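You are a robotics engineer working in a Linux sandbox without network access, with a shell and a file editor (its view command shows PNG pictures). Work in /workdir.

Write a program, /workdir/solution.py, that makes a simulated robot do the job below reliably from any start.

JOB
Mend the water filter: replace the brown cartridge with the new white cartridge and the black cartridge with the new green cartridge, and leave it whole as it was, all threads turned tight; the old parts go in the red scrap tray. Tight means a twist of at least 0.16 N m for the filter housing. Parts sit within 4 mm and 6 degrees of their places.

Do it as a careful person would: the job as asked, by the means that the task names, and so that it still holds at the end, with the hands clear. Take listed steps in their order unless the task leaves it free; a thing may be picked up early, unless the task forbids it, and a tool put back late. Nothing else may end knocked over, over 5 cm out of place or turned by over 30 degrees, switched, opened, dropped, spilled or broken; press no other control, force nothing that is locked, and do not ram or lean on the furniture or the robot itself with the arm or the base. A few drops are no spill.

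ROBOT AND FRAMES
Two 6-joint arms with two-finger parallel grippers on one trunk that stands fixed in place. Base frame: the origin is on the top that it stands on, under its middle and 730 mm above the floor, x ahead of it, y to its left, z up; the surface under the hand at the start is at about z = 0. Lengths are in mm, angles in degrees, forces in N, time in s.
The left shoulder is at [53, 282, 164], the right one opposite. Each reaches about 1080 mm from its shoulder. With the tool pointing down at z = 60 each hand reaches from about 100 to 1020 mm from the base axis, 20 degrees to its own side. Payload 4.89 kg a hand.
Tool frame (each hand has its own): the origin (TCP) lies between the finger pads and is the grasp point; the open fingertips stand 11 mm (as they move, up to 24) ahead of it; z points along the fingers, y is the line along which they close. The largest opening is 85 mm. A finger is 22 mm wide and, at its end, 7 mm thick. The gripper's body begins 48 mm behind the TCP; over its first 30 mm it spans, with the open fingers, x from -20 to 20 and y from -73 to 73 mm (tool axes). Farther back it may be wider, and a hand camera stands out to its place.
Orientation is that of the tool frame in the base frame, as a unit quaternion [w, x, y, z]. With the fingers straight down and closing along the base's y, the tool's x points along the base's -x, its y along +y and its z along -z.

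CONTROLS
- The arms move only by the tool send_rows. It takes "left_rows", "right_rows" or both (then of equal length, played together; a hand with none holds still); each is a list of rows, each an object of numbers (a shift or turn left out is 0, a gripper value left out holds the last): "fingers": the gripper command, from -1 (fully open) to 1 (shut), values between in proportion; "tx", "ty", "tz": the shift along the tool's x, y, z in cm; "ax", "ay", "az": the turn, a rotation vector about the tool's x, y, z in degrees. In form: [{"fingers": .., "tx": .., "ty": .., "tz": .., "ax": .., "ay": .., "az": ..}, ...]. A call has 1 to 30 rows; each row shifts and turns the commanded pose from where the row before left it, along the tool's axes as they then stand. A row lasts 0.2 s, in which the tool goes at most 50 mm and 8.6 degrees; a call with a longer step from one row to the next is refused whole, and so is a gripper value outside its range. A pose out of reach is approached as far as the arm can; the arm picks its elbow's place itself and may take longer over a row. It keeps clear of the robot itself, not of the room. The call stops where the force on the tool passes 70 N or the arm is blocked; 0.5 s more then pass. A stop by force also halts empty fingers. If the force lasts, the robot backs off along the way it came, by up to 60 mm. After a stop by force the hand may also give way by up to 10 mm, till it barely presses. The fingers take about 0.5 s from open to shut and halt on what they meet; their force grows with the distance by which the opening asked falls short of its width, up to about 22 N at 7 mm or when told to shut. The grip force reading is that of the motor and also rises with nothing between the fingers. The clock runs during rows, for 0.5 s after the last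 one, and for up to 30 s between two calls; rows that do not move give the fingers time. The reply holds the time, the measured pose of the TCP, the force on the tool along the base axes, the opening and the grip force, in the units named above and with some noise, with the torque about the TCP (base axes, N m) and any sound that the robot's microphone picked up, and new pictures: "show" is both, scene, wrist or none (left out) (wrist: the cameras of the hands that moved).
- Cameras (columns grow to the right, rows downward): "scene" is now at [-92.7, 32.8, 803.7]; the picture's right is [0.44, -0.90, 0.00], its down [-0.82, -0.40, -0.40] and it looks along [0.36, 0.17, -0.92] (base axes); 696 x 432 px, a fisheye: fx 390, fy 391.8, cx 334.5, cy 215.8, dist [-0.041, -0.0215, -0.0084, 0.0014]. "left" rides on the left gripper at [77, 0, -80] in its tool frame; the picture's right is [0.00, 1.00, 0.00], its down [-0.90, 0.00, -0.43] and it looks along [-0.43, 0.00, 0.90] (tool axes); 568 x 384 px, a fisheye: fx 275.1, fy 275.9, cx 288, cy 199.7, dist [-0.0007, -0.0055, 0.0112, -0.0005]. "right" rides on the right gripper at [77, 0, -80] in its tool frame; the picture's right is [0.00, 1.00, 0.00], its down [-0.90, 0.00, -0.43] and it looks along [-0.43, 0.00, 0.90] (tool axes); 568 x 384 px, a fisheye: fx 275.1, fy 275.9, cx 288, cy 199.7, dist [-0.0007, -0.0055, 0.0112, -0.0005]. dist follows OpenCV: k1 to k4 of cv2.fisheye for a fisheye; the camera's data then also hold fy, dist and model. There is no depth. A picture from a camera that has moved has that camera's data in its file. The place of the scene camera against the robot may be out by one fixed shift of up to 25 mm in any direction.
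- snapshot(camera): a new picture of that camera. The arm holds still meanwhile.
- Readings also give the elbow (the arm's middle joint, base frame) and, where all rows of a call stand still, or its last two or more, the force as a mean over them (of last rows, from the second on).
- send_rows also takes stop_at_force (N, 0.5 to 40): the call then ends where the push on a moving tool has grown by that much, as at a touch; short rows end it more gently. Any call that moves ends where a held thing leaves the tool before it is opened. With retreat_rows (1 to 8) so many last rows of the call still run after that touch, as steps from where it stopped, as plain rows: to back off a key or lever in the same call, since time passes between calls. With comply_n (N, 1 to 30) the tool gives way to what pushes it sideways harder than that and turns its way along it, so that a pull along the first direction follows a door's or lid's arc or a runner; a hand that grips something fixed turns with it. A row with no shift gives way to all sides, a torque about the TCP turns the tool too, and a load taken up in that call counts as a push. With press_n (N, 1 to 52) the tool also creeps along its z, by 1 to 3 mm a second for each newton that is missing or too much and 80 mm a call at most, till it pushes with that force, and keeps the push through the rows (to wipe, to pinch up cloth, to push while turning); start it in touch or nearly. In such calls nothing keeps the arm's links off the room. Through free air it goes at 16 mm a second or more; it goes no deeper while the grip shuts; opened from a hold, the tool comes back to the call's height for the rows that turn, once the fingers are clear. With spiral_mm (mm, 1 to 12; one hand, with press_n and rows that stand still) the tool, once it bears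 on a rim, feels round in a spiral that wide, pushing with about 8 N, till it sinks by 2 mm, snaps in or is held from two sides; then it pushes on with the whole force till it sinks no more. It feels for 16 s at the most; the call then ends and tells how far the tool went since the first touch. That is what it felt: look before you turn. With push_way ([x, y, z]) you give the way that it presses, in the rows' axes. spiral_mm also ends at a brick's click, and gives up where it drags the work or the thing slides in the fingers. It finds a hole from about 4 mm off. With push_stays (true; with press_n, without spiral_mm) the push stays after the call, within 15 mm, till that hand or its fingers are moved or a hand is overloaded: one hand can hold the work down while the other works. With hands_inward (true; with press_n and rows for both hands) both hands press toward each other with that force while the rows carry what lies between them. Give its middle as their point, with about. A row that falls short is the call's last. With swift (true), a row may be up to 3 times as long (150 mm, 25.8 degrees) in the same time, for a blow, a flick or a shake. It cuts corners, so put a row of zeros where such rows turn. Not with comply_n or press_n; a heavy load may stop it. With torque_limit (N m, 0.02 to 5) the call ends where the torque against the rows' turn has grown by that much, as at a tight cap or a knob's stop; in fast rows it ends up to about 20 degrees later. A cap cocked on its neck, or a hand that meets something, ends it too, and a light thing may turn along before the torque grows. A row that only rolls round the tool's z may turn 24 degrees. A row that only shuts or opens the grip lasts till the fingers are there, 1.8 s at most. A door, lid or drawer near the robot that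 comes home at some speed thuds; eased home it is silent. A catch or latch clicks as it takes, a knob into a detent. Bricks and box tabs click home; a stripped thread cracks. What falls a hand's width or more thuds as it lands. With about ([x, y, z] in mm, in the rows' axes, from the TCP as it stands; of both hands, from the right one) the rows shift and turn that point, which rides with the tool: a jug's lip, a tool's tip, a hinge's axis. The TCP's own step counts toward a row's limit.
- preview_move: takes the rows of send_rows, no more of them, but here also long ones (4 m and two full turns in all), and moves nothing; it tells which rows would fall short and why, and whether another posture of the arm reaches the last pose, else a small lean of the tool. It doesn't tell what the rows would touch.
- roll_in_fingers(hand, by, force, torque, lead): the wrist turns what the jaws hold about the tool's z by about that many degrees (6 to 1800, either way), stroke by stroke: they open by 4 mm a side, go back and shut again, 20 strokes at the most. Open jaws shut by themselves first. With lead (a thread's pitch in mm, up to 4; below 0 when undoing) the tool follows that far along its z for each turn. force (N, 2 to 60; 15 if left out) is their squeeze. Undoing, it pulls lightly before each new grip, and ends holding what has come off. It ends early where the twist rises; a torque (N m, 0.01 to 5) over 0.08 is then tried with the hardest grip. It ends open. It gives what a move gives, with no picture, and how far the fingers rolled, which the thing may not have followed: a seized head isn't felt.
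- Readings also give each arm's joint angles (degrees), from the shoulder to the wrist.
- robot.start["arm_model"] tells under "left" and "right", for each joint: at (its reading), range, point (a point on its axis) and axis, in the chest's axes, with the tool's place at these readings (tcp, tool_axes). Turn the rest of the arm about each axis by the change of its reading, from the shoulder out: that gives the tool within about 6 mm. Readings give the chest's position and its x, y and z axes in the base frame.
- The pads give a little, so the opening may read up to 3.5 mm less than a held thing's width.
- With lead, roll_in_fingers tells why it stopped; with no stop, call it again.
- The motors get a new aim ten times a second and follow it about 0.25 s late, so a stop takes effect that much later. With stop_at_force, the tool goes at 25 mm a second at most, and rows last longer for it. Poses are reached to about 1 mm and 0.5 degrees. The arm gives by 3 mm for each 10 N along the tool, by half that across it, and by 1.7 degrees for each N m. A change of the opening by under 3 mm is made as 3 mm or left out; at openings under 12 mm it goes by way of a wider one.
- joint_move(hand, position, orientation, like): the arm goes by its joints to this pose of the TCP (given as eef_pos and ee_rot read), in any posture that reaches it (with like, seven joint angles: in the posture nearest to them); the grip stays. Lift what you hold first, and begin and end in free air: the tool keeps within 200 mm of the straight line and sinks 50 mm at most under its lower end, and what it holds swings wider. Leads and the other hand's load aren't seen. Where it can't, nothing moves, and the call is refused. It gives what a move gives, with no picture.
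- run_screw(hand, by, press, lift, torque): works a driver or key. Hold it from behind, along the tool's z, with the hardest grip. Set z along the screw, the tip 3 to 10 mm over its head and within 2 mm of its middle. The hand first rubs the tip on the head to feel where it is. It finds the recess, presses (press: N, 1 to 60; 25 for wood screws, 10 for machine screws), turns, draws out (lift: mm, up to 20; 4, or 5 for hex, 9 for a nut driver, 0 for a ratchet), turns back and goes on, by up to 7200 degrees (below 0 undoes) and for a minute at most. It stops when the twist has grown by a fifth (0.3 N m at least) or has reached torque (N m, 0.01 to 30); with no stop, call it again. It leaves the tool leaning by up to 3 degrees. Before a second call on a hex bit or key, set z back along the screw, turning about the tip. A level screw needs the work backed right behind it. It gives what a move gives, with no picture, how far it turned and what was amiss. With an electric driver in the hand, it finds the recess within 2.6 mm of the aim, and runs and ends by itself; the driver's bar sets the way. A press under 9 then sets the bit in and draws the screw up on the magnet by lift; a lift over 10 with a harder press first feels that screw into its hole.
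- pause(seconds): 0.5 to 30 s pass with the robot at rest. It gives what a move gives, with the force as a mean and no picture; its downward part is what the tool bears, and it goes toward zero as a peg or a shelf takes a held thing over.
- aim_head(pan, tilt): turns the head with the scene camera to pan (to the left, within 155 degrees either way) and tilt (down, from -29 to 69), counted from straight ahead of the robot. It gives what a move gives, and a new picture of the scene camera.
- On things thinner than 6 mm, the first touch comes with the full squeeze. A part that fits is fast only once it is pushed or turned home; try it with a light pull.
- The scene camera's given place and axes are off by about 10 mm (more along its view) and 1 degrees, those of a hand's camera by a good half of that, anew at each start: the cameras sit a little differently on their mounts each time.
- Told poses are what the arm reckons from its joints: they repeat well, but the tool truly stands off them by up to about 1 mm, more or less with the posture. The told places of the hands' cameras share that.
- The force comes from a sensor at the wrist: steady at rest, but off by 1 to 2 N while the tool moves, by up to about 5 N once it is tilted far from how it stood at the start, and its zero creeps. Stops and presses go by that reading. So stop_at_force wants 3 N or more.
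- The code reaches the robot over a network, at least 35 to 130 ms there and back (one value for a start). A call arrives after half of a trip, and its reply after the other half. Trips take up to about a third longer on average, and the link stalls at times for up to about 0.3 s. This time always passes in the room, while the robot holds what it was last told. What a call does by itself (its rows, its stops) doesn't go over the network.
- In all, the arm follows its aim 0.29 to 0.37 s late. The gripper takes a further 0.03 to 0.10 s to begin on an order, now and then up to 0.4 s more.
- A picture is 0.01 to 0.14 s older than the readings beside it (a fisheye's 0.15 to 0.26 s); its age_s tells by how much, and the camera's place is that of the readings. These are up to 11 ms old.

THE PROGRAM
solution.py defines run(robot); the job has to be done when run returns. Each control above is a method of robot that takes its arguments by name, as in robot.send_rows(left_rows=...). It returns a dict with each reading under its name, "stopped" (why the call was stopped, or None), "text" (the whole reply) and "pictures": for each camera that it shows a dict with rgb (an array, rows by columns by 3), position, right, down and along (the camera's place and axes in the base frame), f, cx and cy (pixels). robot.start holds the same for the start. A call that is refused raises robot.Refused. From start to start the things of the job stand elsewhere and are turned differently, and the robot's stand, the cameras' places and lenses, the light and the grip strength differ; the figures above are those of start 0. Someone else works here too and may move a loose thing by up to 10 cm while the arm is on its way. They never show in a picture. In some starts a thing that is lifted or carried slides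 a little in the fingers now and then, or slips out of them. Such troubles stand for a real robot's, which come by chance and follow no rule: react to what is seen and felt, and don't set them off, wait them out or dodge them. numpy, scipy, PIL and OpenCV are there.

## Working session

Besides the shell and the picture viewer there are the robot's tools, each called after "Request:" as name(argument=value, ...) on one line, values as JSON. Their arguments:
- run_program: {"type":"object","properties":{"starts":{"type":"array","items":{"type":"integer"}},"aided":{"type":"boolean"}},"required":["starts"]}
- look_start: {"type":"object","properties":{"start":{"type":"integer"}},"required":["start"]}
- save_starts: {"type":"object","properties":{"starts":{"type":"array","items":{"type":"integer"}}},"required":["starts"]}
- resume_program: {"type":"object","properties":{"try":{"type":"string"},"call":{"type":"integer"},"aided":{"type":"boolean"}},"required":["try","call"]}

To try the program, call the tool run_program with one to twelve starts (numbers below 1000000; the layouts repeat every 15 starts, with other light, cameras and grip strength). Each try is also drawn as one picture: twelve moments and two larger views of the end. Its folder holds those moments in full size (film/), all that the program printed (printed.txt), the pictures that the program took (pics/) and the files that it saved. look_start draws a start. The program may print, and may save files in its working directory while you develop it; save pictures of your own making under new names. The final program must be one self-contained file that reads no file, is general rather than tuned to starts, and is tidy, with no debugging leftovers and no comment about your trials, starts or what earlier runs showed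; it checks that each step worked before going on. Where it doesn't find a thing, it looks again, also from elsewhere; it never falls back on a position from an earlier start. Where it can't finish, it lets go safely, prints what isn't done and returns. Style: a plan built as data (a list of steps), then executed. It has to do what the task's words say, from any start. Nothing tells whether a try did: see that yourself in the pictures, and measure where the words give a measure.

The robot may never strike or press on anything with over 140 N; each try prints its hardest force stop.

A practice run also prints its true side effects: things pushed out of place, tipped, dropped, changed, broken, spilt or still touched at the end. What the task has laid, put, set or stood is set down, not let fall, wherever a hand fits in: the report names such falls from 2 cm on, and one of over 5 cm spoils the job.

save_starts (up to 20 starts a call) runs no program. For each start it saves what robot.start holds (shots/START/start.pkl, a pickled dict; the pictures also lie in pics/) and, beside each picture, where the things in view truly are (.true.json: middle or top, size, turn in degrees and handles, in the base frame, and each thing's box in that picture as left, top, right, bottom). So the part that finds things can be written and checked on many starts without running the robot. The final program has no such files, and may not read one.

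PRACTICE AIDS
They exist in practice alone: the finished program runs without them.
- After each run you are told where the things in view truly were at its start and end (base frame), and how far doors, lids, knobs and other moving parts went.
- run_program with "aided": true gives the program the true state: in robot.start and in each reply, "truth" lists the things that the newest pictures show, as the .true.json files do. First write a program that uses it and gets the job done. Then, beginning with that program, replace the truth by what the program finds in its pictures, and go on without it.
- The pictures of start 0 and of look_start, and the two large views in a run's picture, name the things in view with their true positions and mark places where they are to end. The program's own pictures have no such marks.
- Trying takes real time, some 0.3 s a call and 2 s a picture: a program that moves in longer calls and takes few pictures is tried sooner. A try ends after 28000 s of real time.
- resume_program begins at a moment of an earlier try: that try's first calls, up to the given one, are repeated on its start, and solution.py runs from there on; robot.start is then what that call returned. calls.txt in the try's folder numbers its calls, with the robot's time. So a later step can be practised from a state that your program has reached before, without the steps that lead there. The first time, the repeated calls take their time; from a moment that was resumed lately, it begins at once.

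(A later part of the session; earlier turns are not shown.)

```bash
cd /workdir; cat src/a_model.py
```

```text
"""Replace two cartridges of a three-stage water filter.

The right hand does the work and finds everything with its own camera, which it first
calibrates on the filter. Lengths are in mm, angles in degrees, forces in N.
A pose of the hand is (x, y, z, yaw, pitch); at yaw = pitch = 0 the fingers point down and
close along y, and a positive pitch brings the camera above the fingers.
"""
import collections
import contextlib
import copy
import itertools

import cv2
import numpy as np
from numpy.linalg import inv, norm
from scipy.ndimage import map_coordinates
from scipy.spatial.transform import Rotation

# ---------------------------------------------------------------------------------------------
# Geometry
# ---------------------------------------------------------------------------------------------

UP = np.array([0.0, 0.0, 1.0])


def unit(vectors):
    return vectors / (norm(vectors, axis=-1, keepdims=True) + 1e-9)


def heading(radians):
    return np.stack([np.cos(radians), np.sin(radians), 0 * radians], -1)


def bearing(vector):
    return np.degrees(np.arctan2(vector[1], vector[0]))


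def spread(half, spacing):
    """Middles, from -1 to 1, of the stretches about this long that make up twice the half."""
    count = int(round(2 * half / spacing))
    return (np.arange(count) + 0.5) * 2 / max(count, 1) - 1


def rigid(shift=(0, 0, 0), turn=(0, 0, 0)):
    """The frame with this origin and this rotation vector."""
    frame = np.eye(4)
    frame[:3, :3] = cv2.Rodrigues(np.radians(np.array(turn, float)))[0]
    frame[:3, 3] = shift
    return frame


def carried(frame, points):
    """Points of a frame, given in its parent's axes."""
    return np.asarray(points, float) @ frame[:3, :3].T + frame[:3, 3]


def along(foot, axis):
    """A frame at the foot whose z is the axis."""
    swing = np.cross(UP, axis)
    return rigid(foot, unit(swing) * np.degrees(np.arctan2(norm(swing), axis[2])))


def tool_frame(poses):
    """The tool's frame at one pose or at each of an array of poses."""
    poses = np.asarray(poses, float)
    yaw, pitch = np.radians(poses[..., 3]), np.radians(poses[..., 4])
    cy, sy, cp, sp = np.cos(yaw), np.sin(yaw), np.cos(pitch), np.sin(pitch)
    frame = np.zeros(poses.shape[:-1] + (4, 4))
    frame[..., :3, 0] = np.stack([-cy * cp, -sy * cp, sp], -1)
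    frame[..., :3, 1] = np.stack([-sy, cy, 0 * cy], -1)
    frame[..., :3, 2] = np.stack([-cy * sp, -sy * sp, -cp], -1)
    frame[..., :3, 3] = poses[..., :3]
    frame[..., 3, 3] = 1
    return frame


def raised(pose, by):
    return np.asarray(pose, float) + [0, 0, by, 0, 0]


class Shape:
    """A convex part of a body. Its methods work in its own frame, at its middle.

    The outline of a part with a tint is looked for in pictures. A part that is not solid is
    only a mark: it neither hides anything nor stands in the way. Edges of its own tint, or of
    one that it blends with, can't be made out in front of it.
    """

    blends = None

    def __init__(self, low, high, tint=None, solid=True, frame=np.eye(4), rounding=0):
        low, high = np.array(low, float), np.array(high, float)
        self.half = (high - low) / 2
        self.frame = frame @ rigid((low + high) / 2)
        self.tint, self.solid, self.rounding = tint, solid, rounding

    def distance(self, points):
        excess = self.excess(points)
        return norm(np.maximum(excess, 0), axis=-1) + np.minimum(excess.max(-1), 0)

    def hit(self, eye, rays):
        """How far each ray runs from the eye before it meets the part."""
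        rays = np.where(abs(rays) < 1e-9, 1e-9, rays)
        ends = np.stack([(-self.half - eye) / rays, (self.half - eye) / rays])
        enter, leave = self.narrow(eye, rays, ends.min(0).max(-1), ends.max(0).min(-1))
        return np.where((enter < leave) & (leave > 0), enter, np.inf)

    def moved(self, frame):
        twin = copy.copy(self)
        twin.frame = frame @ self.frame
        return twin

    def probes(self):
        """A few points inside the part, in its body's frame."""
        return carried(self.frame, 0.6 * self.half * np.vstack([np.eye(3), -np.eye(3)]))

    def outline(self, eyes, spacing):
        """For each eye: points on the edges, their outward side, and which lie on the silhouette."""
        rim, normals = (np.tile(array, (2, 1)) for array in self.rim(spacing))
        ends = np.repeat([1, -1], len(rim) // 2)
        points = rim + np.outer(ends, UP) * self.half
        sights = eyes[:, None] - points
        to_side, to_end = np.sum(sights * normals, -1), sights[..., 2] * ends
        outwards = unit(abs(to_end)[..., None] * normals + (abs(to_side) * ends)[..., None] * UP)
        inset = self.rounding * (normals + np.outer(ends, UP) - outwards)
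        return points - inset, outwards, to_side * to_end < 0


class Slab(Shape):
    """A box between two corners."""

    def excess(self, points):
        return abs(points) - self.half

    def narrow(self, eye, rays, enter, leave):
        return enter, leave

    def rim(self, spacing):
        found = []
        for normal in np.array([[1, 0, 0], [0, 1, 0], [-1, 0, 0], [0, -1, 0]]):
            run = np.cross(UP, normal) * self.half
            found += [(normal * self.half + k * run, normal) for k in spread(norm(run), spacing)]
        return np.array(found).transpose(1, 0, 2)


class Drum(Shape):
    """A cylinder along z."""

    def __init__(self, radius, low, high, tint=None, solid=True, y=0):
        super().__init__((-radius, y - radius, low), (radius, y + radius, high), tint, solid)

    def excess(self, points):
        across = np.hypot(points[..., 0], points[..., 1])
        return np.stack([across - self.half[0], abs(points[..., 2]) - self.half[2]], -1)

    def narrow(self, eye, rays, enter, leave):
        slope = np.sum(rays[:, :2] ** 2, 1)
        middle = -(rays[:, :2] @ eye[:2]) / slope
        chord = np.sqrt(np.maximum(middle ** 2 - (eye[:2] @ eye[:2] - self.half[0] ** 2) / slope, 0))
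        return np.maximum(enter, middle - chord), np.minimum(leave, middle + chord)

    def rim(self, spacing):
        normals = heading(np.pi * spread(np.pi * self.half[0], spacing))
        return self.half[0] * normals, normals

    def outline(self, eyes, spacing):
        radius, offset = self.half[0], norm(eyes[:, :2], axis=1, keepdims=True)
        levels = np.repeat(spread(self.half[2], spacing), 2)
        sides = np.resize([1, -1], len(levels))
        normals = heading(np.arctan2(eyes[:, 1:2], eyes[:, :1])
                          + sides * np.arccos(radius / np.maximum(offset, radius)))
        flanks = (radius * normals + np.outer(levels, UP) * self.half, normals,
                  np.broadcast_to(offset > 1.5 * radius, normals.shape[:2]))
        return [np.concatenate(pair, 1) for pair in zip(super().outline(eyes, spacing), flanks)]


class Bore(Drum):
    """The mark of a dark hole, of which only the lip on the eye's side shows sharply."""

    def __init__(self, radius, level):
        super().__init__(radius, level - 0.1, level + 0.1, "dark", solid=False)

    def outline(self, eyes, spacing):
        points, outwards, shown = super().outline(eyes, spacing)
        return points, outwards, shown & (np.sum(points[..., :2] * eyes[:, None, :2], -1) > 0)


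class Body:
    """A thing made of parts. Its frame lies at its foot and is None until it is found."""

    centre = (0, 0, 0)

    def __init__(self, name, parts, frame=None):
        self.name, self.parts, self.frame = name, parts, frame
        self.lost = frame is None

    def at(self, *point):
        return carried(self.frame, point)

    @property
    def middle(self):
        return self.at(*self.centre)

    def tinted(self):
        return [part for part in self.parts if part.tint]

    def solids(self):
        return [(part, inv(self.frame @ part.frame)) for part in self.parts if part.solid]

    def distance(self, points):
        return np.min([part.distance(carried(back, points)) for part, back in self.solids()], 0)


class Piece(Body):
    """A round thing that the hand carries. Socket is the one that it sits on, if any."""

    def __init__(self, name, parts, radius, length):
        super().__init__(name, parts)
        self.radius, self.length = radius, length
        self.centre = (0, 0, length / 2)
        self.socket, self.rise = None, 0.0

    def lose(self):
        self.lost, self.socket = True, None

    @property
    def axis(self):
        return self.frame[:3, 2]

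    @property
    def lean(self):
        return np.degrees(np.arccos(min(self.axis[2], 1)))

    @property
    def fallen(self):
        return self.lean > 20

    def depth(self, axis):
        """How far the lowest point lies under the middle when the axis points this way."""
        rise = np.minimum(abs(axis[..., 2]), 1)
        return self.length / 2 * rise + self.radius * np.sqrt(1 - rise ** 2)

    def balls(self, frame):
        """Middles and radii of balls that stand for the piece, at this frame, in tests for clearance."""
        radius, length = self.radius, self.length
        core = [(0, 0, z, radius) for z in np.linspace(radius, length - radius, 4)]
        rims = [(r * np.cos(a), r * np.sin(a), z, 4) for z in (4, length - 4)
                for r, count in ((radius - 3, 10), (radius / 2, 4))
                for a in np.linspace(0, 2 * np.pi, count, endpoint=False)]
        balls = np.array(core + rims)
        return np.c_[carried(frame, balls[:, :3]), balls[:, 3]]


# ---------------------------------------------------------------------------------------------
# The shapes of the things
# ---------------------------------------------------------------------------------------------

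BOARD_TOP = 12.0                  # thickness of the board that everything stands on
BOARD_HALF = (160, 430)
TRAY_HALF = (100, 75)
TRAY_FLOOR = 4.0
SOCKETS = (-90.0, 0.0, 90.0)      # along the filter's y
DECK = 36.0                       # top of the filter's base, over the board
SPIGOT = 21.0                     # height of a socket's spigot over the deck
THREAD = 8.0                      # how far a housing rises till it is free
LEAD = 4.0                        # and how far in one turn
KNOB_GRIP = 132.5                 # the TCP's height over a housing's foot when it holds the knob
KNOB_WIDTH = 43.0
CARTRIDGE_LENGTH = 95.0
LEAFLET_HALF = 213.0              # half the width of the leaflet's leaning panel


def board():
    x, y = BOARD_HALF
    return Body("board", [Slab((-x, -y, BOARD_TOP - 1), (x, y, BOARD_TOP), "grey"),
                          Slab((-x - 6, -y, 0), (-x + 8, y, 20))])


def tray():
    x, y = TRAY_HALF
    walls = [Slab((s * (x - 2) - 2, -y, 0), (s * (x - 2) + 2, y, 35)) for s in (-1, 1)]
    walls += [Slab((-x, s * (y - 2) - 2, 0), (x, s * (y - 2) + 2, 35)) for s in (-1, 1)]
    return Body("scrap tray", [Slab((-x - 0.5, -y - 0.5, 8), (x + 0.5, y + 0.5, 35.5), "red", solid=False),
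                               Slab((-x, -y, 0), (x, y, TRAY_FLOOR))] + walls)


def leaflet():
    panel = Slab((-308, -LEAFLET_HALF, -3), (0, LEAFLET_HALF, 0), "white",
                 frame=rigid((96, 0, 0), (0, 60, 0)))
    props = [Slab((0, y - 2, 0), (40, y + 2, 215), frame=rigid((-82, 0, 0), (0, 11, 0)))
             for y in (-126, 126)]
    return Body("leaflet", [panel] + props)


def filter_base():
    parts = [Slab((-48.4, -145.4, 0), (48.4, 185.4, DECK + 0.4), "white", rounding=4),
             Slab((-30, 138, DECK), (6, 206, 128)),
             Slab((-22, -163, 10), (-8, -145, 26))]
    for y in SOCKETS:
        collar = Drum(24.5, DECK, DECK + 13, y=y)
        collar.blends = "black"
        parts += [collar, Drum(5.5, DECK, DECK + SPIGOT, y=y)]
    return Body("filter", parts)


def seal(socket):
    """The rubber ring that shows at a socket without a housing."""
    return Drum(28.5, DECK, DECK + 1, "dark", solid=False, y=SOCKETS[socket])


def housing(name):
    parts = [Drum(29.4, 1.3, 16, "blue"), Drum(28, 16, 103), Drum(28.6, 103, 107.4, "blue"),
             Drum(20.8, 107.4, 126, "blue")]
    return Piece(name, parts, 29, 126)


def cartridge(colour):
    parts = [Drum(19, 0, 11, colour), Drum(18.25, 11, 84, colour), Drum(19, 84, 95, colour)]
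    parts += [Bore(8.9, -0.2), Bore(8.9, CARTRIDGE_LENGTH + 0.2)]
    return Piece(colour + " cartridge", parts, 19, CARTRIDGE_LENGTH)


def fingertip(opening):
    """How far the fingertips stand ahead of the TCP."""
    return np.sqrt(57 ** 2 - (opening / 2 - 5) ** 2) - 32


def gripper(opening, frame):
    """The gripper as its own camera sees it."""
    gap, tip = opening / 2, fingertip(opening)
    parts = [Slab((-22, -45, -80), (22, 45, -46))]
    for side in (rigid(), rigid(turn=(0, 0, 180))):
        parts += [Slab((-12, gap - 0.5, tip - 40), (12, gap + 9, tip + 1), frame=side),
                  Slab((-11, gap + 5, tip - 55), (11, gap + 17, tip - 14), frame=side),
                  Slab((-21, gap - 4, -80), (21, gap + 36, tip - 40), frame=side)]
    return Body("gripper", parts, frame)


# ---------------------------------------------------------------------------------------------
# The arm's reach and room
# ---------------------------------------------------------------------------------------------

SHOULDER = np.array([60.0, -420.0, 164.0])    # of the right arm, on its first axis
UPPER_ARM, FOREARM = 425.0, 392.0
WRIST_SIDE, WRIST_LINK, WRIST_TO_TCP = 134.0, 100.0, 242.0
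ROLL_RANGE = 172.0


def swing_for(wrist):
    """The right arm's first joint angle, in radians, that brings the wrist here."""
    offset = wrist[..., :2] - SHOULDER[:2]
    side = np.arcsin(WRIST_SIDE / np.maximum(norm(offset, axis=-1), WRIST_SIDE))
    return np.arctan2(offset[..., 1], offset[..., 0]) - side


def arm_balls(poses):
    """For each pose: the reach left to spare, and balls (x, y, z, radius) that cover the links."""
    frames = tool_frame(poses)
    pointing = frames[:, :3, 2]
    wrist = frames[:, :3, 3] - WRIST_TO_TCP * pointing
    swing = swing_for(wrist)
    ahead = np.stack([np.cos(swing), np.sin(swing), 0 * swing], 1)
    inward = np.cross(UP, ahead)
    link = np.cross(pointing, inward)
    knee = wrist - WRIST_LINK * unit(link)
    forward, rise = np.sum((knee - SHOULDER) * ahead, 1), knee[:, 2] - SHOULDER[2]
    span = np.hypot(forward, rise)
    bend = (UPPER_ARM ** 2 + span ** 2 - FOREARM ** 2) / (2 * UPPER_ARM * span)
    slope = np.arctan2(rise, forward) + np.arccos(np.clip(bend, -1, 1))
    upper = np.cos(slope)[:, None] * ahead + np.sin(slope)[:, None] * UP
    roll = np.degrees(np.arctan2(np.sum(link * frames[:, :3, 1], 1), -np.sum(link * frames[:, :3, 0], 1)))
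    roll += 360 * np.round((np.degrees(swing) - poses[:, 3] - roll) / 360)
    spare = np.min([span - 220, 805 - span, 150 * (norm(link, axis=1) - 0.45), 2 * (ROLL_RANGE - abs(roll))], 0)
    shoulder, elbow = SHOULDER + 138 * inward, SHOULDER + UPPER_ARM * upper
    chain = [(shoulder + k * inward, 61) for k in (-60, -20, 20)]
    chain += [(shoulder + k * upper, 52) for k in range(50, 400, 25)]
    chain += [(elbow + k * inward, 58) for k in (10, 80, 150)]
    chain += [(elbow + k * (knee - WRIST_SIDE * inward - elbow), 45) for k in np.linspace(0.15, 1, 7)]
    chain += [(knee - k * inward, 45) for k in (0, 50, 100)]
    chain += [(knee + k * unit(link), 45) for k in (-25, 50, 125)]
    chain += [(wrist + k * pointing, 45) for k in (-20, 40, 75)]
    return spare, np.stack([np.c_[place, np.full(len(poses), size)] for place, size in chain], 1)


def hand_balls(opening):
    """Balls (x, y, z, radius) in the tool's frame that cover the gripper and its camera."""
    gap, tip = opening / 2, fingertip(opening)
    balls = [(0, 0, -70, 24), (0, 0, -105, 42), (0, 0, -135, 44), (77, 0, -88, 24), (48, 0, -100, 22)]
    balls += [(*37 * heading(angle)[:2], -86, 10) for angle in np.radians(np.arange(120, 241, 20))]
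    for side in (-1, 1):
        balls += [(x, side * (gap + 3.5), tip - z, 4.5) for x in (-7.5, 0, 7.5) for z in (3.5, 13)]
        balls += [(0, side * (gap + 6), tip - 27, 12), (0, side * (gap + 16), tip - 47, 17),
                  (0, side * (gap / 2 + 30), -52, 22), (0, side * 48, -74, 23), (0, side * 24, -70, 23)]
    return np.array(balls, float)


def clearances(poses, hand, bodies):
    """At each pose (columns): the gaps to each body and to the table, and the reach to spare."""
    poses = np.atleast_2d(poses)
    spare, arm = arm_balls(poses)
    frames = tool_frame(poses)
    places = np.einsum("nij,kj->nki", frames[:, :3, :3], hand[:, :3]) + frames[:, None, :3, 3]
    places = np.concatenate([places, arm[..., :3]], 1)
    radii = np.r_[hand[:, 3], arm[0, :, 3]]
    gaps = [(body.distance(places) - radii).min(1) for body in bodies]
    return np.array(gaps + [(places[..., 2] - radii).min(1), spare])


def crowding(gaps, least=2.0):
    """A cost for poses that leave little room, infinite where they leave less than the least."""
    cost = np.sum(np.maximum(25 - gaps, 0) ** 2 / 10 + 4 * np.maximum(8 - gaps, 0) ** 2, 0)
    return np.where(gaps.min(0) < least, np.inf, cost)


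def between(start, end, step, turn):
    """Poses from start to end, the start left out, at most step mm and turn degrees apart."""
    change = np.asarray(end, float) - start
    count = int(np.ceil(max(norm(change[:3]) / step, norm(change[3:]) / turn, 1)))
    return start + change * np.arange(1, count + 1)[:, None] / count


def ways(start, end, height):
    """The corners of ways that cross at about this height: straight, upright, or bowed out along x."""
    first, last = (raised(pose, max(height - pose[2], 0)) for pose in (start, end))
    yield [first, last]
    if max(abs(first[4]), abs(last[4])) > 35:
        yield [first, np.r_[first[:4], 0], np.r_[last[:4], 0], last]
    for bow in (-70, 70, -110, 110, -150):
        corners = first + np.outer((0.15, 0.8), last - first)
        corners[:, 0] = (first[0] + last[0]) / 2 + bow
        yield [first, *corners, last]
        if height > end[2] + 60:
            yield [first, *corners, raised(end, 50)]


def route(start, end, hand, bodies, lowest):
    """The corners of the lowest roomy way up, across and down; else of the least cramped, if any."""
    at_start, at_end = clearances([start, end], hand, bodies).T
    wanted = np.r_[np.clip(np.minimum(at_start, at_end) - 1, 4, 18)[:-1], 2]
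    least = np.minimum(at_start - 2, 2)
    best, best_lack = None, np.inf
    for height in max(min(start[2], end[2]), lowest) + np.arange(0, 300, 20):
        for corners in ways(start, end, height):
            poses = np.vstack(corners[:1] + [between(a, b, 12, 8) for a, b in zip(corners, corners[1:])])
            gaps = clearances(poses, hand, bodies).min(1)
            lack = norm(np.maximum(wanted - gaps, 0))
            if lack == 0:
                return corners
            if lack < best_lack and np.all(gaps >= least):
                best, best_lack = corners, lack
    return best
```

```bash
cd /workdir; cat src/d_arm.py
```

```text
# ---------------------------------------------------------------------------------------------
# Moving
# ---------------------------------------------------------------------------------------------

WIDEST = 85.0
ROWS_PER_CALL = 30


class Unfinished(Exception):
    """The job cannot go on."""


class Setback(Exception):
    """A move went wrong, but the step can be tried anew."""


def told_frame(reply, side):
    w, x, y, z = reply[side + "_ee_rot"]
    frame = rigid(reply[side + "_eef_pos"])
    frame[:3, :3] = Rotation.from_quat([x, y, z, w]).as_matrix()
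    return frame


def pose_of(frame):
    pitch = np.degrees(np.arctan2(frame[2, 0], -frame[2, 2]))
    return np.r_[frame[:3, 3], bearing(frame[:3, 1]) - 90, pitch]


def steps(start, frames):
    """The shift and the turn, in the tool's axes, from each frame to the next."""
    changes = inv([start, *frames[:-1]]) @ frames
    return changes[:, :3, 3], Rotation.from_matrix(changes[:, :3, :3]).as_rotvec(degrees=True)


def rows_through(start, frames):
    shifts, turns = steps(start, frames)
    return [dict(zip(("tx", "ty", "tz", "ax", "ay", "az"), row))
            for row in np.c_[shifts / 10, turns].round(5).tolist()]


class Arm:
    """The right arm. Pose is where it is meant to be; aim is the frame that its rows start from."""

    def __init__(self, robot):
        self.robot, self.reply = robot, robot.start
        self.aim = self.frame
        self.pose = pose_of(self.aim)

    @property
    def frame(self):
        return told_frame(self.reply, "right")

    @property
    def opening(self):
        return self.reply["right_gripper_width"]

    @property
    def force(self):
        return np.array(self.reply["right_force"])

    @property
    def twist(self):
        """The torque against a clockwise turn of the hand."""
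        return self.reply["right_wrist_torque"][2]

    def send(self, rows, **options):
        self.reply = self.robot.send_rows(right_rows=rows, **options)

    def rest(self, **options):
        self.send([{}] * 2, **options)

    def steady_twist(self):
        readings = []
        for _ in range(2):
            self.rest()
            readings.append(self.twist)
        return np.mean(readings)

    def picture(self):
        self.rest(show="wrist")
        return self.reply["pictures"]["right"]

    def open(self, width):
        self.send([{"fingers": 1 - 2 * min(width, WIDEST) / WIDEST}])

    def shut(self):
        self.send([{"fingers": 1}])

    def follow(self, poses, **options):
        """Go through the poses, one to a row; tells whether the hand got to the last."""
        for first in range(0, len(poses), ROWS_PER_CALL):
            part = poses[first:first + ROWS_PER_CALL]
            frames = tool_frame(part)
            self.send(rows_through(self.aim, frames), **options)
            if self.reply["stopped"] or norm(self.frame[:3, 3] - part[-1, :3]) > 15:
                self.locate(np.vstack([self.pose, part]))
                return False
            self.pose, self.aim = part[-1], frames[-1]
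        return True

    def locate(self, path):
        """Find where on the path the hand has stopped."""
        poses = np.vstack([path[:1]] + [between(a, b, 0.25, 0.25) for a, b in zip(path, path[1:])])
        offsets = inv(self.frame) @ tool_frame(poses)
        errors = norm(offsets[:, :3, 3], axis=1) + 40 * norm(offsets[:, :3, :3] - np.eye(3), axis=(1, 2))
        self.pose = poses[errors.argmin()].copy()
        self.aim = tool_frame(self.pose)
        if errors.min() > 4:
            self.rebase()

    def rebase(self):
        """Where the hand has drifted off its aim, count the next rows from where it stands."""
        (shift,), (turn,) = steps(self.aim, [self.frame])
        if norm(shift) > 2 or norm(turn) > 0.5:
            self.aim, pose = self.frame, pose_of(self.frame)
            pose[3] += 360 * round((self.pose[3] - pose[3]) / 360)
            self.pose = pose

    def move(self, pose, step=30, turn=7.5, **options):
        return self.follow(between(self.pose, pose, step, turn), **options)

    def settle(self, pose, point=(0, 0, 0)):
        """Go to a pose close by, and work off most of what a point of the tool stands beside it."""
        self.move(pose, step=10)
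        for _ in range(3):
            error = carried(self.frame, point) - carried(tool_frame(pose), point)
            if norm(error[:2]) < 0.6 and abs(error[2]) < 0.9:
                return
            self.aim = rigid(error / 2) @ self.aim
            self.move(pose)

    def turn(self, by, step, lead=0.0, **options):
        """Turn the upright hand anticlockwise, rising by the lead for each full turn."""
        return self.move(self.pose + [0, 0, lead * by / 360, by, 0], turn=step, **options)

    def raise_left(self):
        """Lift the left hand high over its side of the table; returns the room that it takes."""
        start = told_frame(self.reply, "left")
        swing = min(3.0, self.reply["left_joint angles"][0])
        goal = carried(rigid(SHOULDER * [1, -1, 0], -swing * UP), (377, -WRIST_SIDE, 630))
        rows = rows_through(start, tool_frame(between(pose_of(start), np.r_[goal, 0, 0], 35, 7.5)))
        for first in range(0, len(rows), ROWS_PER_CALL):
            self.reply = self.robot.send_rows(left_rows=rows[first:first + ROWS_PER_CALL])
        place = self.reply["left_eef_pos"]
        if place[2] < 550:
            raise Unfinished("the left hand is in the way")
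        return Body("left hand", [Slab((-110, -80, -20), (60, 160, 400))], rigid(place))
```

```bash
cd /workdir; sed -n 1,330p src/e_job.py
```

```text
# ---------------------------------------------------------------------------------------------
# The work
# ---------------------------------------------------------------------------------------------

# Poses that overlook the table and keep the upper arm upright, away from whatever stands near it.
LOOKOUTS = np.array([(430, -60, 430, 0, 5), (410, -280, 400, 0, 5), (400, 60, 380, 0, 0),
                     (380, 0, 430, 0, 25), (420, -150, 380, 90, 0), (400, 0, 380, -80, 0)], float)
OVER_BOARD, _, OVER_TRAY, FACING_LEAFLET = LOOKOUTS[:4]
YAWS = np.arange(-135, 181, 15.0)
PITCHES = (0, 15, -15, 30, -30, 45, -45)
STROKE = (-110.0, 170.0)          # the yaws between which the hand turns a housing
HOVER = 55.0                      # height over a grasp from which the hand looks at it
CRUISE = 180.0                    # least height at which the empty hand crosses the table
CLEAR = 28.0                      # how far a load is kept over what it leaves or comes down on
SLACK = 20.0                      # how much wider than a thing the fingers open
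TOUCH = 4.0                       # force at which a lowering hand stops
TIGHT = 0.25                      # N m to which a housing is tightened
ROOM = 12.0                       # least gap that the arm should keep from the leaflet
NUDGES = ((2.5, 0), (-2.5, 0), (0, 2.5), (0, -2.5))    # where to feel for a socket after a miss
LAST_RESORT = 300.0               # cost of a pose that is taken only where no other will do
TRIES = 5


class Worker:
    """Looks, picks up and sets down, with an eye on everything that stands around."""

    def __init__(self, robot):
        self.arm, self.scene = Arm(robot), Scene()
        self.fixtures, self.stops = [], []
        self.held, self.in_hand, self.width = None, None, None
        self.leaflet_shift = 0.0

    # -- room

    def obstacles(self, *without):
        return self.scene.known((self.held, *without)) + self.fixtures

    def balls(self):
        """Balls in the tool's frame that cover the hand and what it holds."""
        balls = hand_balls(self.arm.opening)
        return balls if self.held is None else np.vstack([balls, self.held.balls(self.in_hand)])

    def cramping(self, poses, opening, *without):
        """The cost of coming down to each of the poses with the fingers this far open."""
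        gaps = [clearances(raised(poses, rise), hand_balls(opening), self.obstacles(*without))
                for rise in (0, 40, 110)]
        stopped = sum(norm((poses - stop) / (30, 30, 120, 40, 12), axis=1) < 1 for stop in self.stops)
        return crowding(np.min(gaps, 0)) + abs(poses[:, 3] - self.arm.pose[3]) / 100 + LAST_RESORT * stopped

    def check(self, arrived=True):
        """After a move: the hand still holds its load and was not stopped."""
        if self.held is not None and not arrived:
            self.arm.rest()
        if self.held is not None and abs(self.arm.opening - self.width) > 6:
            piece, self.held = self.held, None
            piece.lose()
            raise Setback(f"the {piece.name} slipped out of the fingers")
        if not arrived:
            self.stops.append(self.arm.pose)
            raise Setback("the hand was stopped on its way")

    def travel(self, pose):
        """Go to the pose: a load as low as there is room, an empty hand over all that is loose."""
        step, lowest = (35, CRUISE) if self.held is None else (20, 0)
        corners = route(self.arm.pose, pose, self.balls(), self.obstacles(), lowest)
        if corners is None:
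            self.stops.append(pose)
            raise Setback("there is no clear way for the hand")
        for corner in corners:
            if norm(corner - self.arm.pose) > 3:
                self.arm.rebase()
                self.check(self.arm.move(corner, step))
        self.arm.rebase()
        self.check(self.arm.move(pose, step=10, stop_at_force=TOUCH))

    # -- looking

    def view(self):
        """A picture; from it, how the hand's load sits in the fingers."""
        picture = self.arm.picture()
        tool = self.arm.frame
        view = View(picture, gripper(self.arm.opening, tool), self.scene.mount)
        self.check()
        if self.held is not None:
            self.held.frame = tool @ self.in_hand
            self.scene.track_held(view, self.held, tool)
            self.in_hand = inv(tool) @ self.held.frame
        return view

    def look(self):
        view = self.view()
        self.scene.review(view, self.held)
        return view

    def search(self, views, things):
        for view, thing in itertools.product(views, things):
            if thing.lost:
                self.scene.search(view, thing)

    def poses_around(self, thing):
        """Poses that show the thing's place from each side from which there is room."""
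        for yaw in (-90, 0, 90, 175):
            poses = np.array([(*(thing.middle - back * heading(np.radians(yaw)))[:2], 240, yaw, 0)
                              for back in (70, 35, 0)])
            costs = self.cramping(poses, self.arm.opening) + [0, 5, 10]
            if np.isfinite(costs.min()):
                yield poses[costs.argmin()]

    def find(self, *things):
        """Look from one place after another till none of the things is lost; returns the views."""
        last_seen = [thing for thing in things if isinstance(thing, Piece) and thing.frame is not None]
        near = [pose for thing in last_seen for pose in self.poses_around(thing)]
        views = []
        for pose in [None, *near, *LOOKOUTS, *raised(LOOKOUTS, -90)]:
            if not any(thing.lost for thing in things):
                break
            if pose is not None:
                if clearances(pose, self.balls(), self.obstacles()).min() < 10:
                    continue
                self.travel(pose)
            views.append(self.view())
            self.search(views[-1:], things)
        missing = [thing.name for thing in things if thing.lost]
        if missing:
            raise Unfinished("not to be seen: " + ", ".join(missing))
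        return views

    # -- choosing poses

    def grasps(self, piece):
        """The poses at which the fingers could close on the piece, their costs, and its width there."""
        is_housing, width = piece in self.scene.housings, 2 * piece.radius
        if piece.fallen:
            places = [(piece.middle + offset * piece.axis + (max(28 - piece.radius, 0) + rise) * UP, 10 * rise)
                      for offset in (0, 17, 34, -17, -34) for rise in (0, 6)]
            turns = list(itertools.product(bearing(piece.axis) + 180 * np.arange(-1, 2), PITCHES))
        elif is_housing:
            places, turns, width = [(piece.at(0, 0, KNOB_GRIP), 0)], [(yaw, 0) for yaw in YAWS], KNOB_WIDTH
        else:
            places, turns = [(piece.at(0, 0, piece.length - 16), 0)], list(itertools.product(YAWS, PITCHES))
        choices = np.array([(*place, yaw, pitch, cost + (pitch / 15) ** 2)
                            for place, cost in places for yaw, pitch in turns])
        return choices[:, :5], choices[:, 5], width

    @staticmethod
    def placements(piece, in_hand, places, yaws, lying):
        """The poses that bring the load down on each of the places, upright or lying, at each yaw."""
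        pitch = np.degrees(np.arctan2(in_hand[0, 2], -in_hand[2, 2]))
        point, height = in_hand[:3, 3], 0
        if lying:
            pitch, point, height = pitch - np.copysign(90, pitch), carried(in_hand, piece.centre), piece.radius
        poses = raised([(*place, yaw, pitch) for place in places for yaw in yaws], height)
        poses[:, :3] -= tool_frame(poses)[:, :3, :3] @ point
        return poses

    def best_placement(self, piece, in_hand, width, goal):
        """The least cost of setting the piece down at the goal; the spot and yaw, and whether lying."""
        choices = []
        for lying in (False, True):
            poses = self.placements(piece, in_hand, carried(goal.support.frame, goal.spots), YAWS, lying)
            costs = self.cramping(poses, width + SLACK, piece) + np.repeat(goal.costs, len(YAWS))
            if lying:
                gaps = clearances(raised(poses, 12), piece.balls(in_hand), self.obstacles(piece))
                costs += LAST_RESORT + crowding(gaps, 8)
            best = costs.argmin()
            choices.append((costs[best], goal.spots[best // len(YAWS)], poses[best, 3], lying))
            if goal.socket is not None or costs[best] < LAST_RESORT:
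                break
        return min(choices, key=lambda choice: choice[0])

    def best_grasp(self, piece, goal):
        """The grasp, if any, that leaves the most room for taking the piece and setting it down."""
        poses, costs, width = self.grasps(piece)
        costs = costs + self.cramping(poses, width + SLACK, piece)
        best, least, placing = None, np.inf, {}
        for k in np.argsort(costs):
            if costs[k] >= least:
                break
            in_hand = inv(tool_frame(poses[k])) @ piece.frame
            hold = tuple(np.round(in_hand[:3, 3] / 8))
            if hold not in placing:
                placing[hold] = self.best_placement(piece, in_hand, width, goal)[0]
            if costs[k] + placing[hold] < least:
                best, least = poses[k], costs[k] + placing[hold]
        return best, width

    # -- picking up and setting down

    def approach(self, piece, pose, width):
        """Bring the open fingers round the piece, following it as the pictures show it."""
        offset = pose - np.r_[piece.middle, 0, 0]
        planned = piece.middle
        self.arm.open(width + SLACK)
        self.travel(raised(pose, HOVER))
        for rise, least in ((HOVER, BORNE_OUT), (0, BORNE_OUT / 2)):
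            if not self.scene.confirm(self.look(), piece, least) or norm(piece.middle - planned) > 10:
                raise Setback(f"the {piece.name} is not where it was")
            pose = offset + np.r_[piece.middle, 0, 0]
            self.arm.settle(raised(pose, rise))
            if rise:
                self.check(self.arm.move(pose, step=6, stop_at_force=TOUCH))

    def grip(self, piece, width):
        self.arm.shut()
        if abs(self.arm.opening - width) > 5:
            piece.lose()
            raise Setback(f"the fingers did not close on the {piece.name}")
        self.held, self.width = piece, self.arm.opening
        self.in_hand = inv(self.arm.frame) @ piece.frame

    def release(self):
        if self.held is not None:
            self.held.frame, self.held = self.arm.frame @ self.in_hand, None
        self.arm.open(max(self.width or 0, self.arm.opening) + SLACK)

    def lift(self, piece):
        """Raise the piece clear of what it stands on, and see that it came along."""
        rise = CLEAR + self.scene.sheathed(piece, piece.socket)
        piece.socket = None
        self.check(self.arm.move(raised(self.arm.pose, rise), step=8))
        self.look()

    def lower(self, pose, leeway, nudges):
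        """Lower the load till it bears, anew after each nudge; tells whether it went right down."""
        for nudge in ((0, 0), *nudges):
            aim = pose + np.r_[nudge, 0, 0, 0]
            if any(nudge):
                self.arm.move(raised(self.arm.pose, 4))
                self.arm.move(np.r_[aim[:2], self.arm.pose[2:]])
            if self.arm.move(raised(aim, 5), step=3, stop_at_force=TOUCH):
                self.arm.move(raised(aim, -7), step=1, stop_at_force=TOUCH)
            self.check()
            if abs(self.arm.frame[2, 3] - pose[2]) <= leeway:
                return True
        return False

    def set_down(self, piece, goal):
        """Lower the piece at the goal till it bears, and let go only if it is right down."""
        cost, spot, yaw, lying = self.best_placement(piece, self.in_hand, self.width, goal)
        if not np.isfinite(cost):
            raise Unfinished(f"there is no room to set the {piece.name} down")

        def pose(rise):
            return raised(self.placements(piece, self.in_hand, [goal.support.at(*spot)], [yaw], lying)[0], rise)

        hover = CLEAR + self.scene.sheathed(piece, goal.socket)
        self.travel(pose(hover))
        for rise in (hover, 18) if hover > 90 else (hover,):
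            if rise < hover:
                self.check(self.arm.move(pose(rise), step=6, stop_at_force=TOUCH))
            view = self.look()
            if goal.socket is not None and not self.scene.track(view, goal.support):
                goal.support.lost = True
                raise Setback("the filter is not where it was")
            if norm((pose(rise) - self.arm.pose)[:2]) > 12:
                raise Setback(f"the {piece.name} is not over its place")
            self.arm.settle(pose(rise), self.in_hand[:3, 3])
        leeway = CLEAR - 3 if goal.socket is None else 3.5 if piece in self.scene.housings else 6
        if not self.lower(pose(0), leeway, () if goal.socket is None else NUDGES):
            self.check(self.arm.move(pose(hover), step=8))
            raise Setback(f"the {piece.name} did not go right down")
        self.release()
        if goal.socket is not None:
            self.scene.seat(piece, goal.socket, spot[2] - DECK)
        elif not lying:
            piece.frame = rigid(goal.support.at(*spot))
        self.check(self.arm.move(raised(self.arm.pose, HOVER), step=12))

    def back_off(self):
        """With an empty hand, open the fingers and rise clear of what is near them."""
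        if self.held is None:
            self.release()
            self.arm.move(raised(self.arm.pose, np.clip(230 - self.arm.pose[2], 0, HOVER)), step=12)

    def persist(self, action):
        """Do the action, and after a setback do it anew."""
        for _ in range(TRIES):
            try:
                return action()
            except Setback as setback:
                reason = str(setback)
                print("Trying again:", reason)
                self.back_off()
        raise Unfinished(reason)

    def slide_leaflet(self, by):
        """Push the leaflet to the left by so much, with the shut fingers on its panel's edge."""
        stand, side = self.scene.leaflet, -np.sign(by)
        start = stand.at(32, side * (LEAFLET_HALF + 40), 110)
        poses = np.array([(*start, yaw, pitch) for yaw in (-15, 0, 15, 30) for pitch in (30, 45)])
        costs = self.cramping(poses, 0)
        if not np.isfinite(costs.min()):
            raise Setback("there is no room to push the leaflet")
        pose, way = poses[costs.argmin()], np.r_[-side * stand.frame[:3, 1], 0, 0]
        self.arm.shut()
        self.travel(pose)
        self.arm.move(pose + (abs(by) + 28) * way, step=4, stop_at_force=3 * TOUCH)
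        before, pushed = stand.middle, max((self.arm.pose - pose) @ way - 28, 0)
        stand.frame, stand.lost = rigid(pushed * way[:3]) @ stand.frame, True
        self.leaflet_shift += pushed * way[1]
        self.arm.move(self.arm.pose - 28 * way, step=10)
        self.travel(FACING_LEAFLET)
        self.find(stand)
        self.leaflet_shift += stand.middle[1] - before[1] - pushed * way[1]

    def make_room(self, piece):
        """Slide the leaflet aside if the upper arm would brush it on reaching for the piece."""
        stand = self.scene.leaflet
        poses, _, width = self.grasps(piece)
        poses = poses[np.isfinite(self.cramping(poses, width + SLACK, piece, stand))]
        for shift in range(0, 121, 20) if len(poses) else ():
            aside = Body(stand.name, stand.parts, rigid((0, shift, 0)) @ stand.frame)
            if clearances(poses, hand_balls(width + SLACK), [aside])[0].max() >= ROOM:
                return self.slide_leaflet(shift + 20) if shift else None

    def shift_neighbour(self, piece):
        """Stand the nearest loose piece that can be taken somewhere else."""
        loose = [other for other in self.scene.loose(piece) if norm(other.middle - piece.middle) < 170]
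        for other in sorted(loose, key=lambda other: norm(other.middle - piece.middle)):
            if self.best_grasp(other, self.scene.on_board(other))[0] is not None:
                return self.bring(other, lambda _: self.scene.on_board(other, away_from=piece))
        raise Unfinished(f"there is no room to take the {piece.name} and set it down")

    def take(self, piece, goal):
        self.make_room(piece)
        pose, width = self.best_grasp(piece, goal)
        if pose is None:
            self.shift_neighbour(piece)
```

```bash
cd /workdir; sed -n 330,800p src/e_job.py
```

```text
            self.shift_neighbour(piece)
            raise Setback(f"there was no room to take the {piece.name}")
        self.approach(piece, pose, width)
        self.grip(piece, width)

    def bring(self, piece, make_goal):
        """Take the piece from wherever it is and stand it at the goal."""
        def action():
            self.find(*self.scene.missing())
            goal = make_goal(piece)
            if goal.socket is not None and (self.held is not None or piece.fallen):
                self.bring(piece, self.scene.on_board)
            if self.held is None:
                self.take(piece, goal)
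            self.lift(piece)
            self.set_down(piece, goal)
            view = self.look()
            if not (self.scene.in_view(view, piece) and self.scene.confirm(view, piece)):
                piece.lose()
                self.find(piece)
            if not self.scene.is_at(piece, goal):
                raise Setback(f"the {piece.name} does not stand where it was put")

        self.persist(action)


class Job(Worker):
    """The steps of the plan."""

    def __init__(self, robot):
        super().__init__(robot)
        self.sockets = {}

    def housing_of(self, colour):
        return self.scene.housings[self.sockets[colour]]

    def clear_left_arm(self):
        self.fixtures.append(self.arm.raise_left())
        self.arm.move(FACING_LEAFLET)

    def survey(self):
        """Find everything, calibrate the camera, and see which cartridge sits in which socket."""
        scene = self.scene

        def calibrate():
            scene.filter.lost = True
            self.travel(OVER_BOARD)
            views = self.find(scene.filter)[-1:]
            for pose in self.poses_around(scene.filter):
                self.travel(pose)
                views.append(self.view())
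            if not scene.calibrate(views):
                raise Setback("the views of the filter do not agree")
            return views

        leaflet_views = self.persist(lambda: self.find(scene.leaflet))[-1:]
        views = self.persist(calibrate)
        red, green, blue = scene.colours_inside(views).T
        self.sockets = {"brown": int(np.argmax(green - blue)), "black": int(np.argmin(red))}
        if self.sockets["brown"] == self.sockets["black"] or max(green - blue) < 6:
            raise Unfinished("the old cartridges cannot be told apart")
        for old, new in SWAPS:
            scene.cartridges[old], scene.cartridges[new] = cartridge(old), cartridge(new)
            scene.seat(scene.cartridges[old], self.sockets[old])
        scene.leaflet.lost = True
        self.search(leaflet_views, [scene.leaflet])
        self.search(views[:1], scene.missing())
        self.persist(lambda: self.find(*scene.missing()))

    def reach_knob(self, piece, yaw):
        """Bring the open fingers round a housing's knob, from above or from the last stroke."""
        if norm(self.arm.pose[:3] - piece.at(0, 0, KNOB_GRIP)) > 8:
            self.approach(piece, np.r_[piece.at(0, 0, KNOB_GRIP), yaw, 0], KNOB_WIDTH)
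        else:
            self.check(self.arm.turn(yaw - self.arm.pose[3], 20))
            if not self.scene.confirm(self.look(), piece):
                raise Setback(f"the {piece.name} is not where it was")
            self.arm.settle(np.r_[piece.at(0, 0, KNOB_GRIP), yaw, 0])

    def stroke(self, piece, by, step, **options):
        """Turn the housing along its thread; tells whether it went all the way."""
        start = self.arm.pose[3]
        arrived = self.arm.turn(by, step, LEAD, **options)
        piece.rise += LEAD * (self.arm.pose[3] - start) / 360
        return arrived

    def take(self, piece, goal):
        """A housing on a socket is undone stroke by stroke till a light pull lifts it."""
        if piece.socket is None or piece not in self.scene.housings:
            return super().take(piece, goal)
        for _ in range(8):
            self.reach_knob(piece, STROKE[0])
            self.grip(piece, KNOB_WIDTH)
            if piece.rise > THREAD - 1 and self.pulls_free():
                return
            self.check(self.stroke(piece, STROKE[1] - STROKE[0], 15))
            if piece.rise > THREAD + 0.5 and self.pulls_free():
                return
            self.release()
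        raise Unfinished(f"the {piece.name} does not come off")

    def pulls_free(self):
        """Pull lightly; tells whether the housing came along with no more than its weight."""
        start = self.arm.pose
        self.arm.rest()
        load = self.arm.force[2]
        if self.arm.move(raised(start, 8), step=1, stop_at_force=5):
            self.arm.rest()
            if load - self.arm.force[2] < 3.5:
                return True
        self.check()
        self.arm.move(start, step=1)
        return False

    def park(self, colour):
        self.bring(self.housing_of(colour), self.scene.on_board)

    def scrap(self, colour):
        """Stand the cartridge in the tray; one that lies in it out of reach may stay there."""
        piece = self.scene.cartridges[colour]
        try:
            self.bring(piece, self.scene.in_tray)
        except Unfinished:
            if self.held is not None or piece.lost or not self.scene.is_scrapped(piece):
                raise

    def fit_new(self, new, old):
        self.bring(self.scene.cartridges[new], lambda piece: self.scene.on_socket(piece, self.sockets[old]))

    def cover(self, colour):
        self.bring(self.housing_of(colour), lambda piece: self.scene.on_socket(piece, self.sockets[colour]))

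    def run_down(self, piece):
        """One stroke, slow over the thread's last part; tells whether the twist began to grow."""
        whole = STROKE[1] - STROKE[0]
        quick = np.clip((piece.rise - 1) / LEAD * 360, 0, whole)
        stopped = any(not self.stroke(piece, -by, step, torque_limit=0.1)
                      for by, step in ((quick, 12), (whole - quick, 3)) if by)
        self.check()
        return stopped

    def pull_up(self, piece, idle):
        """Turn on in small steps; tells whether the twist, over its idle reading, got to tight."""
        while self.arm.pose[3] > STROKE[0] - 10:
            self.check(self.stroke(piece, -2, 2))
            twist = self.arm.steady_twist() - idle
            if not 0.07 < twist < TIGHT:
                return twist >= TIGHT
        return False

    def tighten(self, colour):
        """Screw the housing down till it is tight; put it on anew where it binds too early."""
        piece = self.housing_of(colour)

        def action():
            self.find(*self.scene.missing())
            if piece.socket != self.sockets[colour] or piece.rise > THREAD + 2:
                self.cover(colour)
            for _ in range(8):
                self.reach_knob(piece, STROKE[1])
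                idle = self.arm.steady_twist()
                self.grip(piece, KNOB_WIDTH)
                tight = self.run_down(piece) and self.pull_up(piece, idle)
                self.release()
                if tight and self.scene.confirm(self.look(), piece) and piece.rise < 2:
                    return self.back_off()
                if tight:
                    self.cover(colour)
            raise Unfinished(f"the {piece.name} does not become tight")

        self.persist(action)

    def restore_leaflet(self):
        def action():
            self.find(self.scene.leaflet)
            if abs(self.leaflet_shift) > 15:
                self.slide_leaflet(-self.leaflet_shift)
            if abs(self.leaflet_shift) > 15:
                raise Setback("the leaflet is not back in its place")

        self.persist(action)

    def inspect(self):
        """From clear of the work, see that the old cartridges are still in the tray."""
        def action():
            self.travel(OVER_TRAY)
            self.look()
            strays = [old for old, _ in SWAPS if not self.scene.is_scrapped(self.scene.cartridges[old])]
            for old in strays:
                self.scrap(old)
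            if strays:
                raise Setback("an old cartridge was not in the tray")

        self.persist(action)

    def let_go_safely(self):
        """Stand a load on the board, or else lower it till it bears; then open and rise."""
        with contextlib.suppress(Setback, Unfinished):
            if self.held is not None:
                self.set_down(self.held, self.scene.on_board(self.held))
        if self.held is not None:
            self.arm.move(raised(self.arm.pose, 30 - self.arm.pose[2]), step=4, stop_at_force=TOUCH)
        self.release()
        self.back_off()
        with contextlib.suppress(Setback, Unfinished):
            self.restore_leaflet()
            self.travel(OVER_BOARD)


SWAPS = [("brown", "white"), ("black", "green")]

PLAN = [("move the left arm out of the way", Job.clear_left_arm),
        ("survey the table", Job.survey)]
for _old, _new in SWAPS:
    PLAN += [(f"unscrew the housing of the {_old} cartridge and stand it by", Job.park, _old),
             (f"put the {_old} cartridge in the scrap tray", Job.scrap, _old),
             (f"fit the {_new} cartridge", Job.fit_new, _new, _old),
             (f"put the housing over the {_new} cartridge", Job.cover, _old),
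             (f"tighten the housing of the {_new} cartridge", Job.tighten, _old)]
PLAN += [("put the leaflet back if it was slid aside", Job.restore_leaflet),
         ("take the hand clear and look the work over", Job.inspect)]


def run(robot):
    job = Job(robot)
    for done, (title, step, *arguments) in enumerate(PLAN):
        try:
            step(job, *arguments)
        except (Unfinished, Setback, robot.Refused) as trouble:
            print(f"Could not {title}: {trouble}.")
            print("Not done: " + "; ".join(entry[0] for entry in PLAN[done:]) + ".")
            job.let_go_safely()
            return
    print("The filter is mended.")
```

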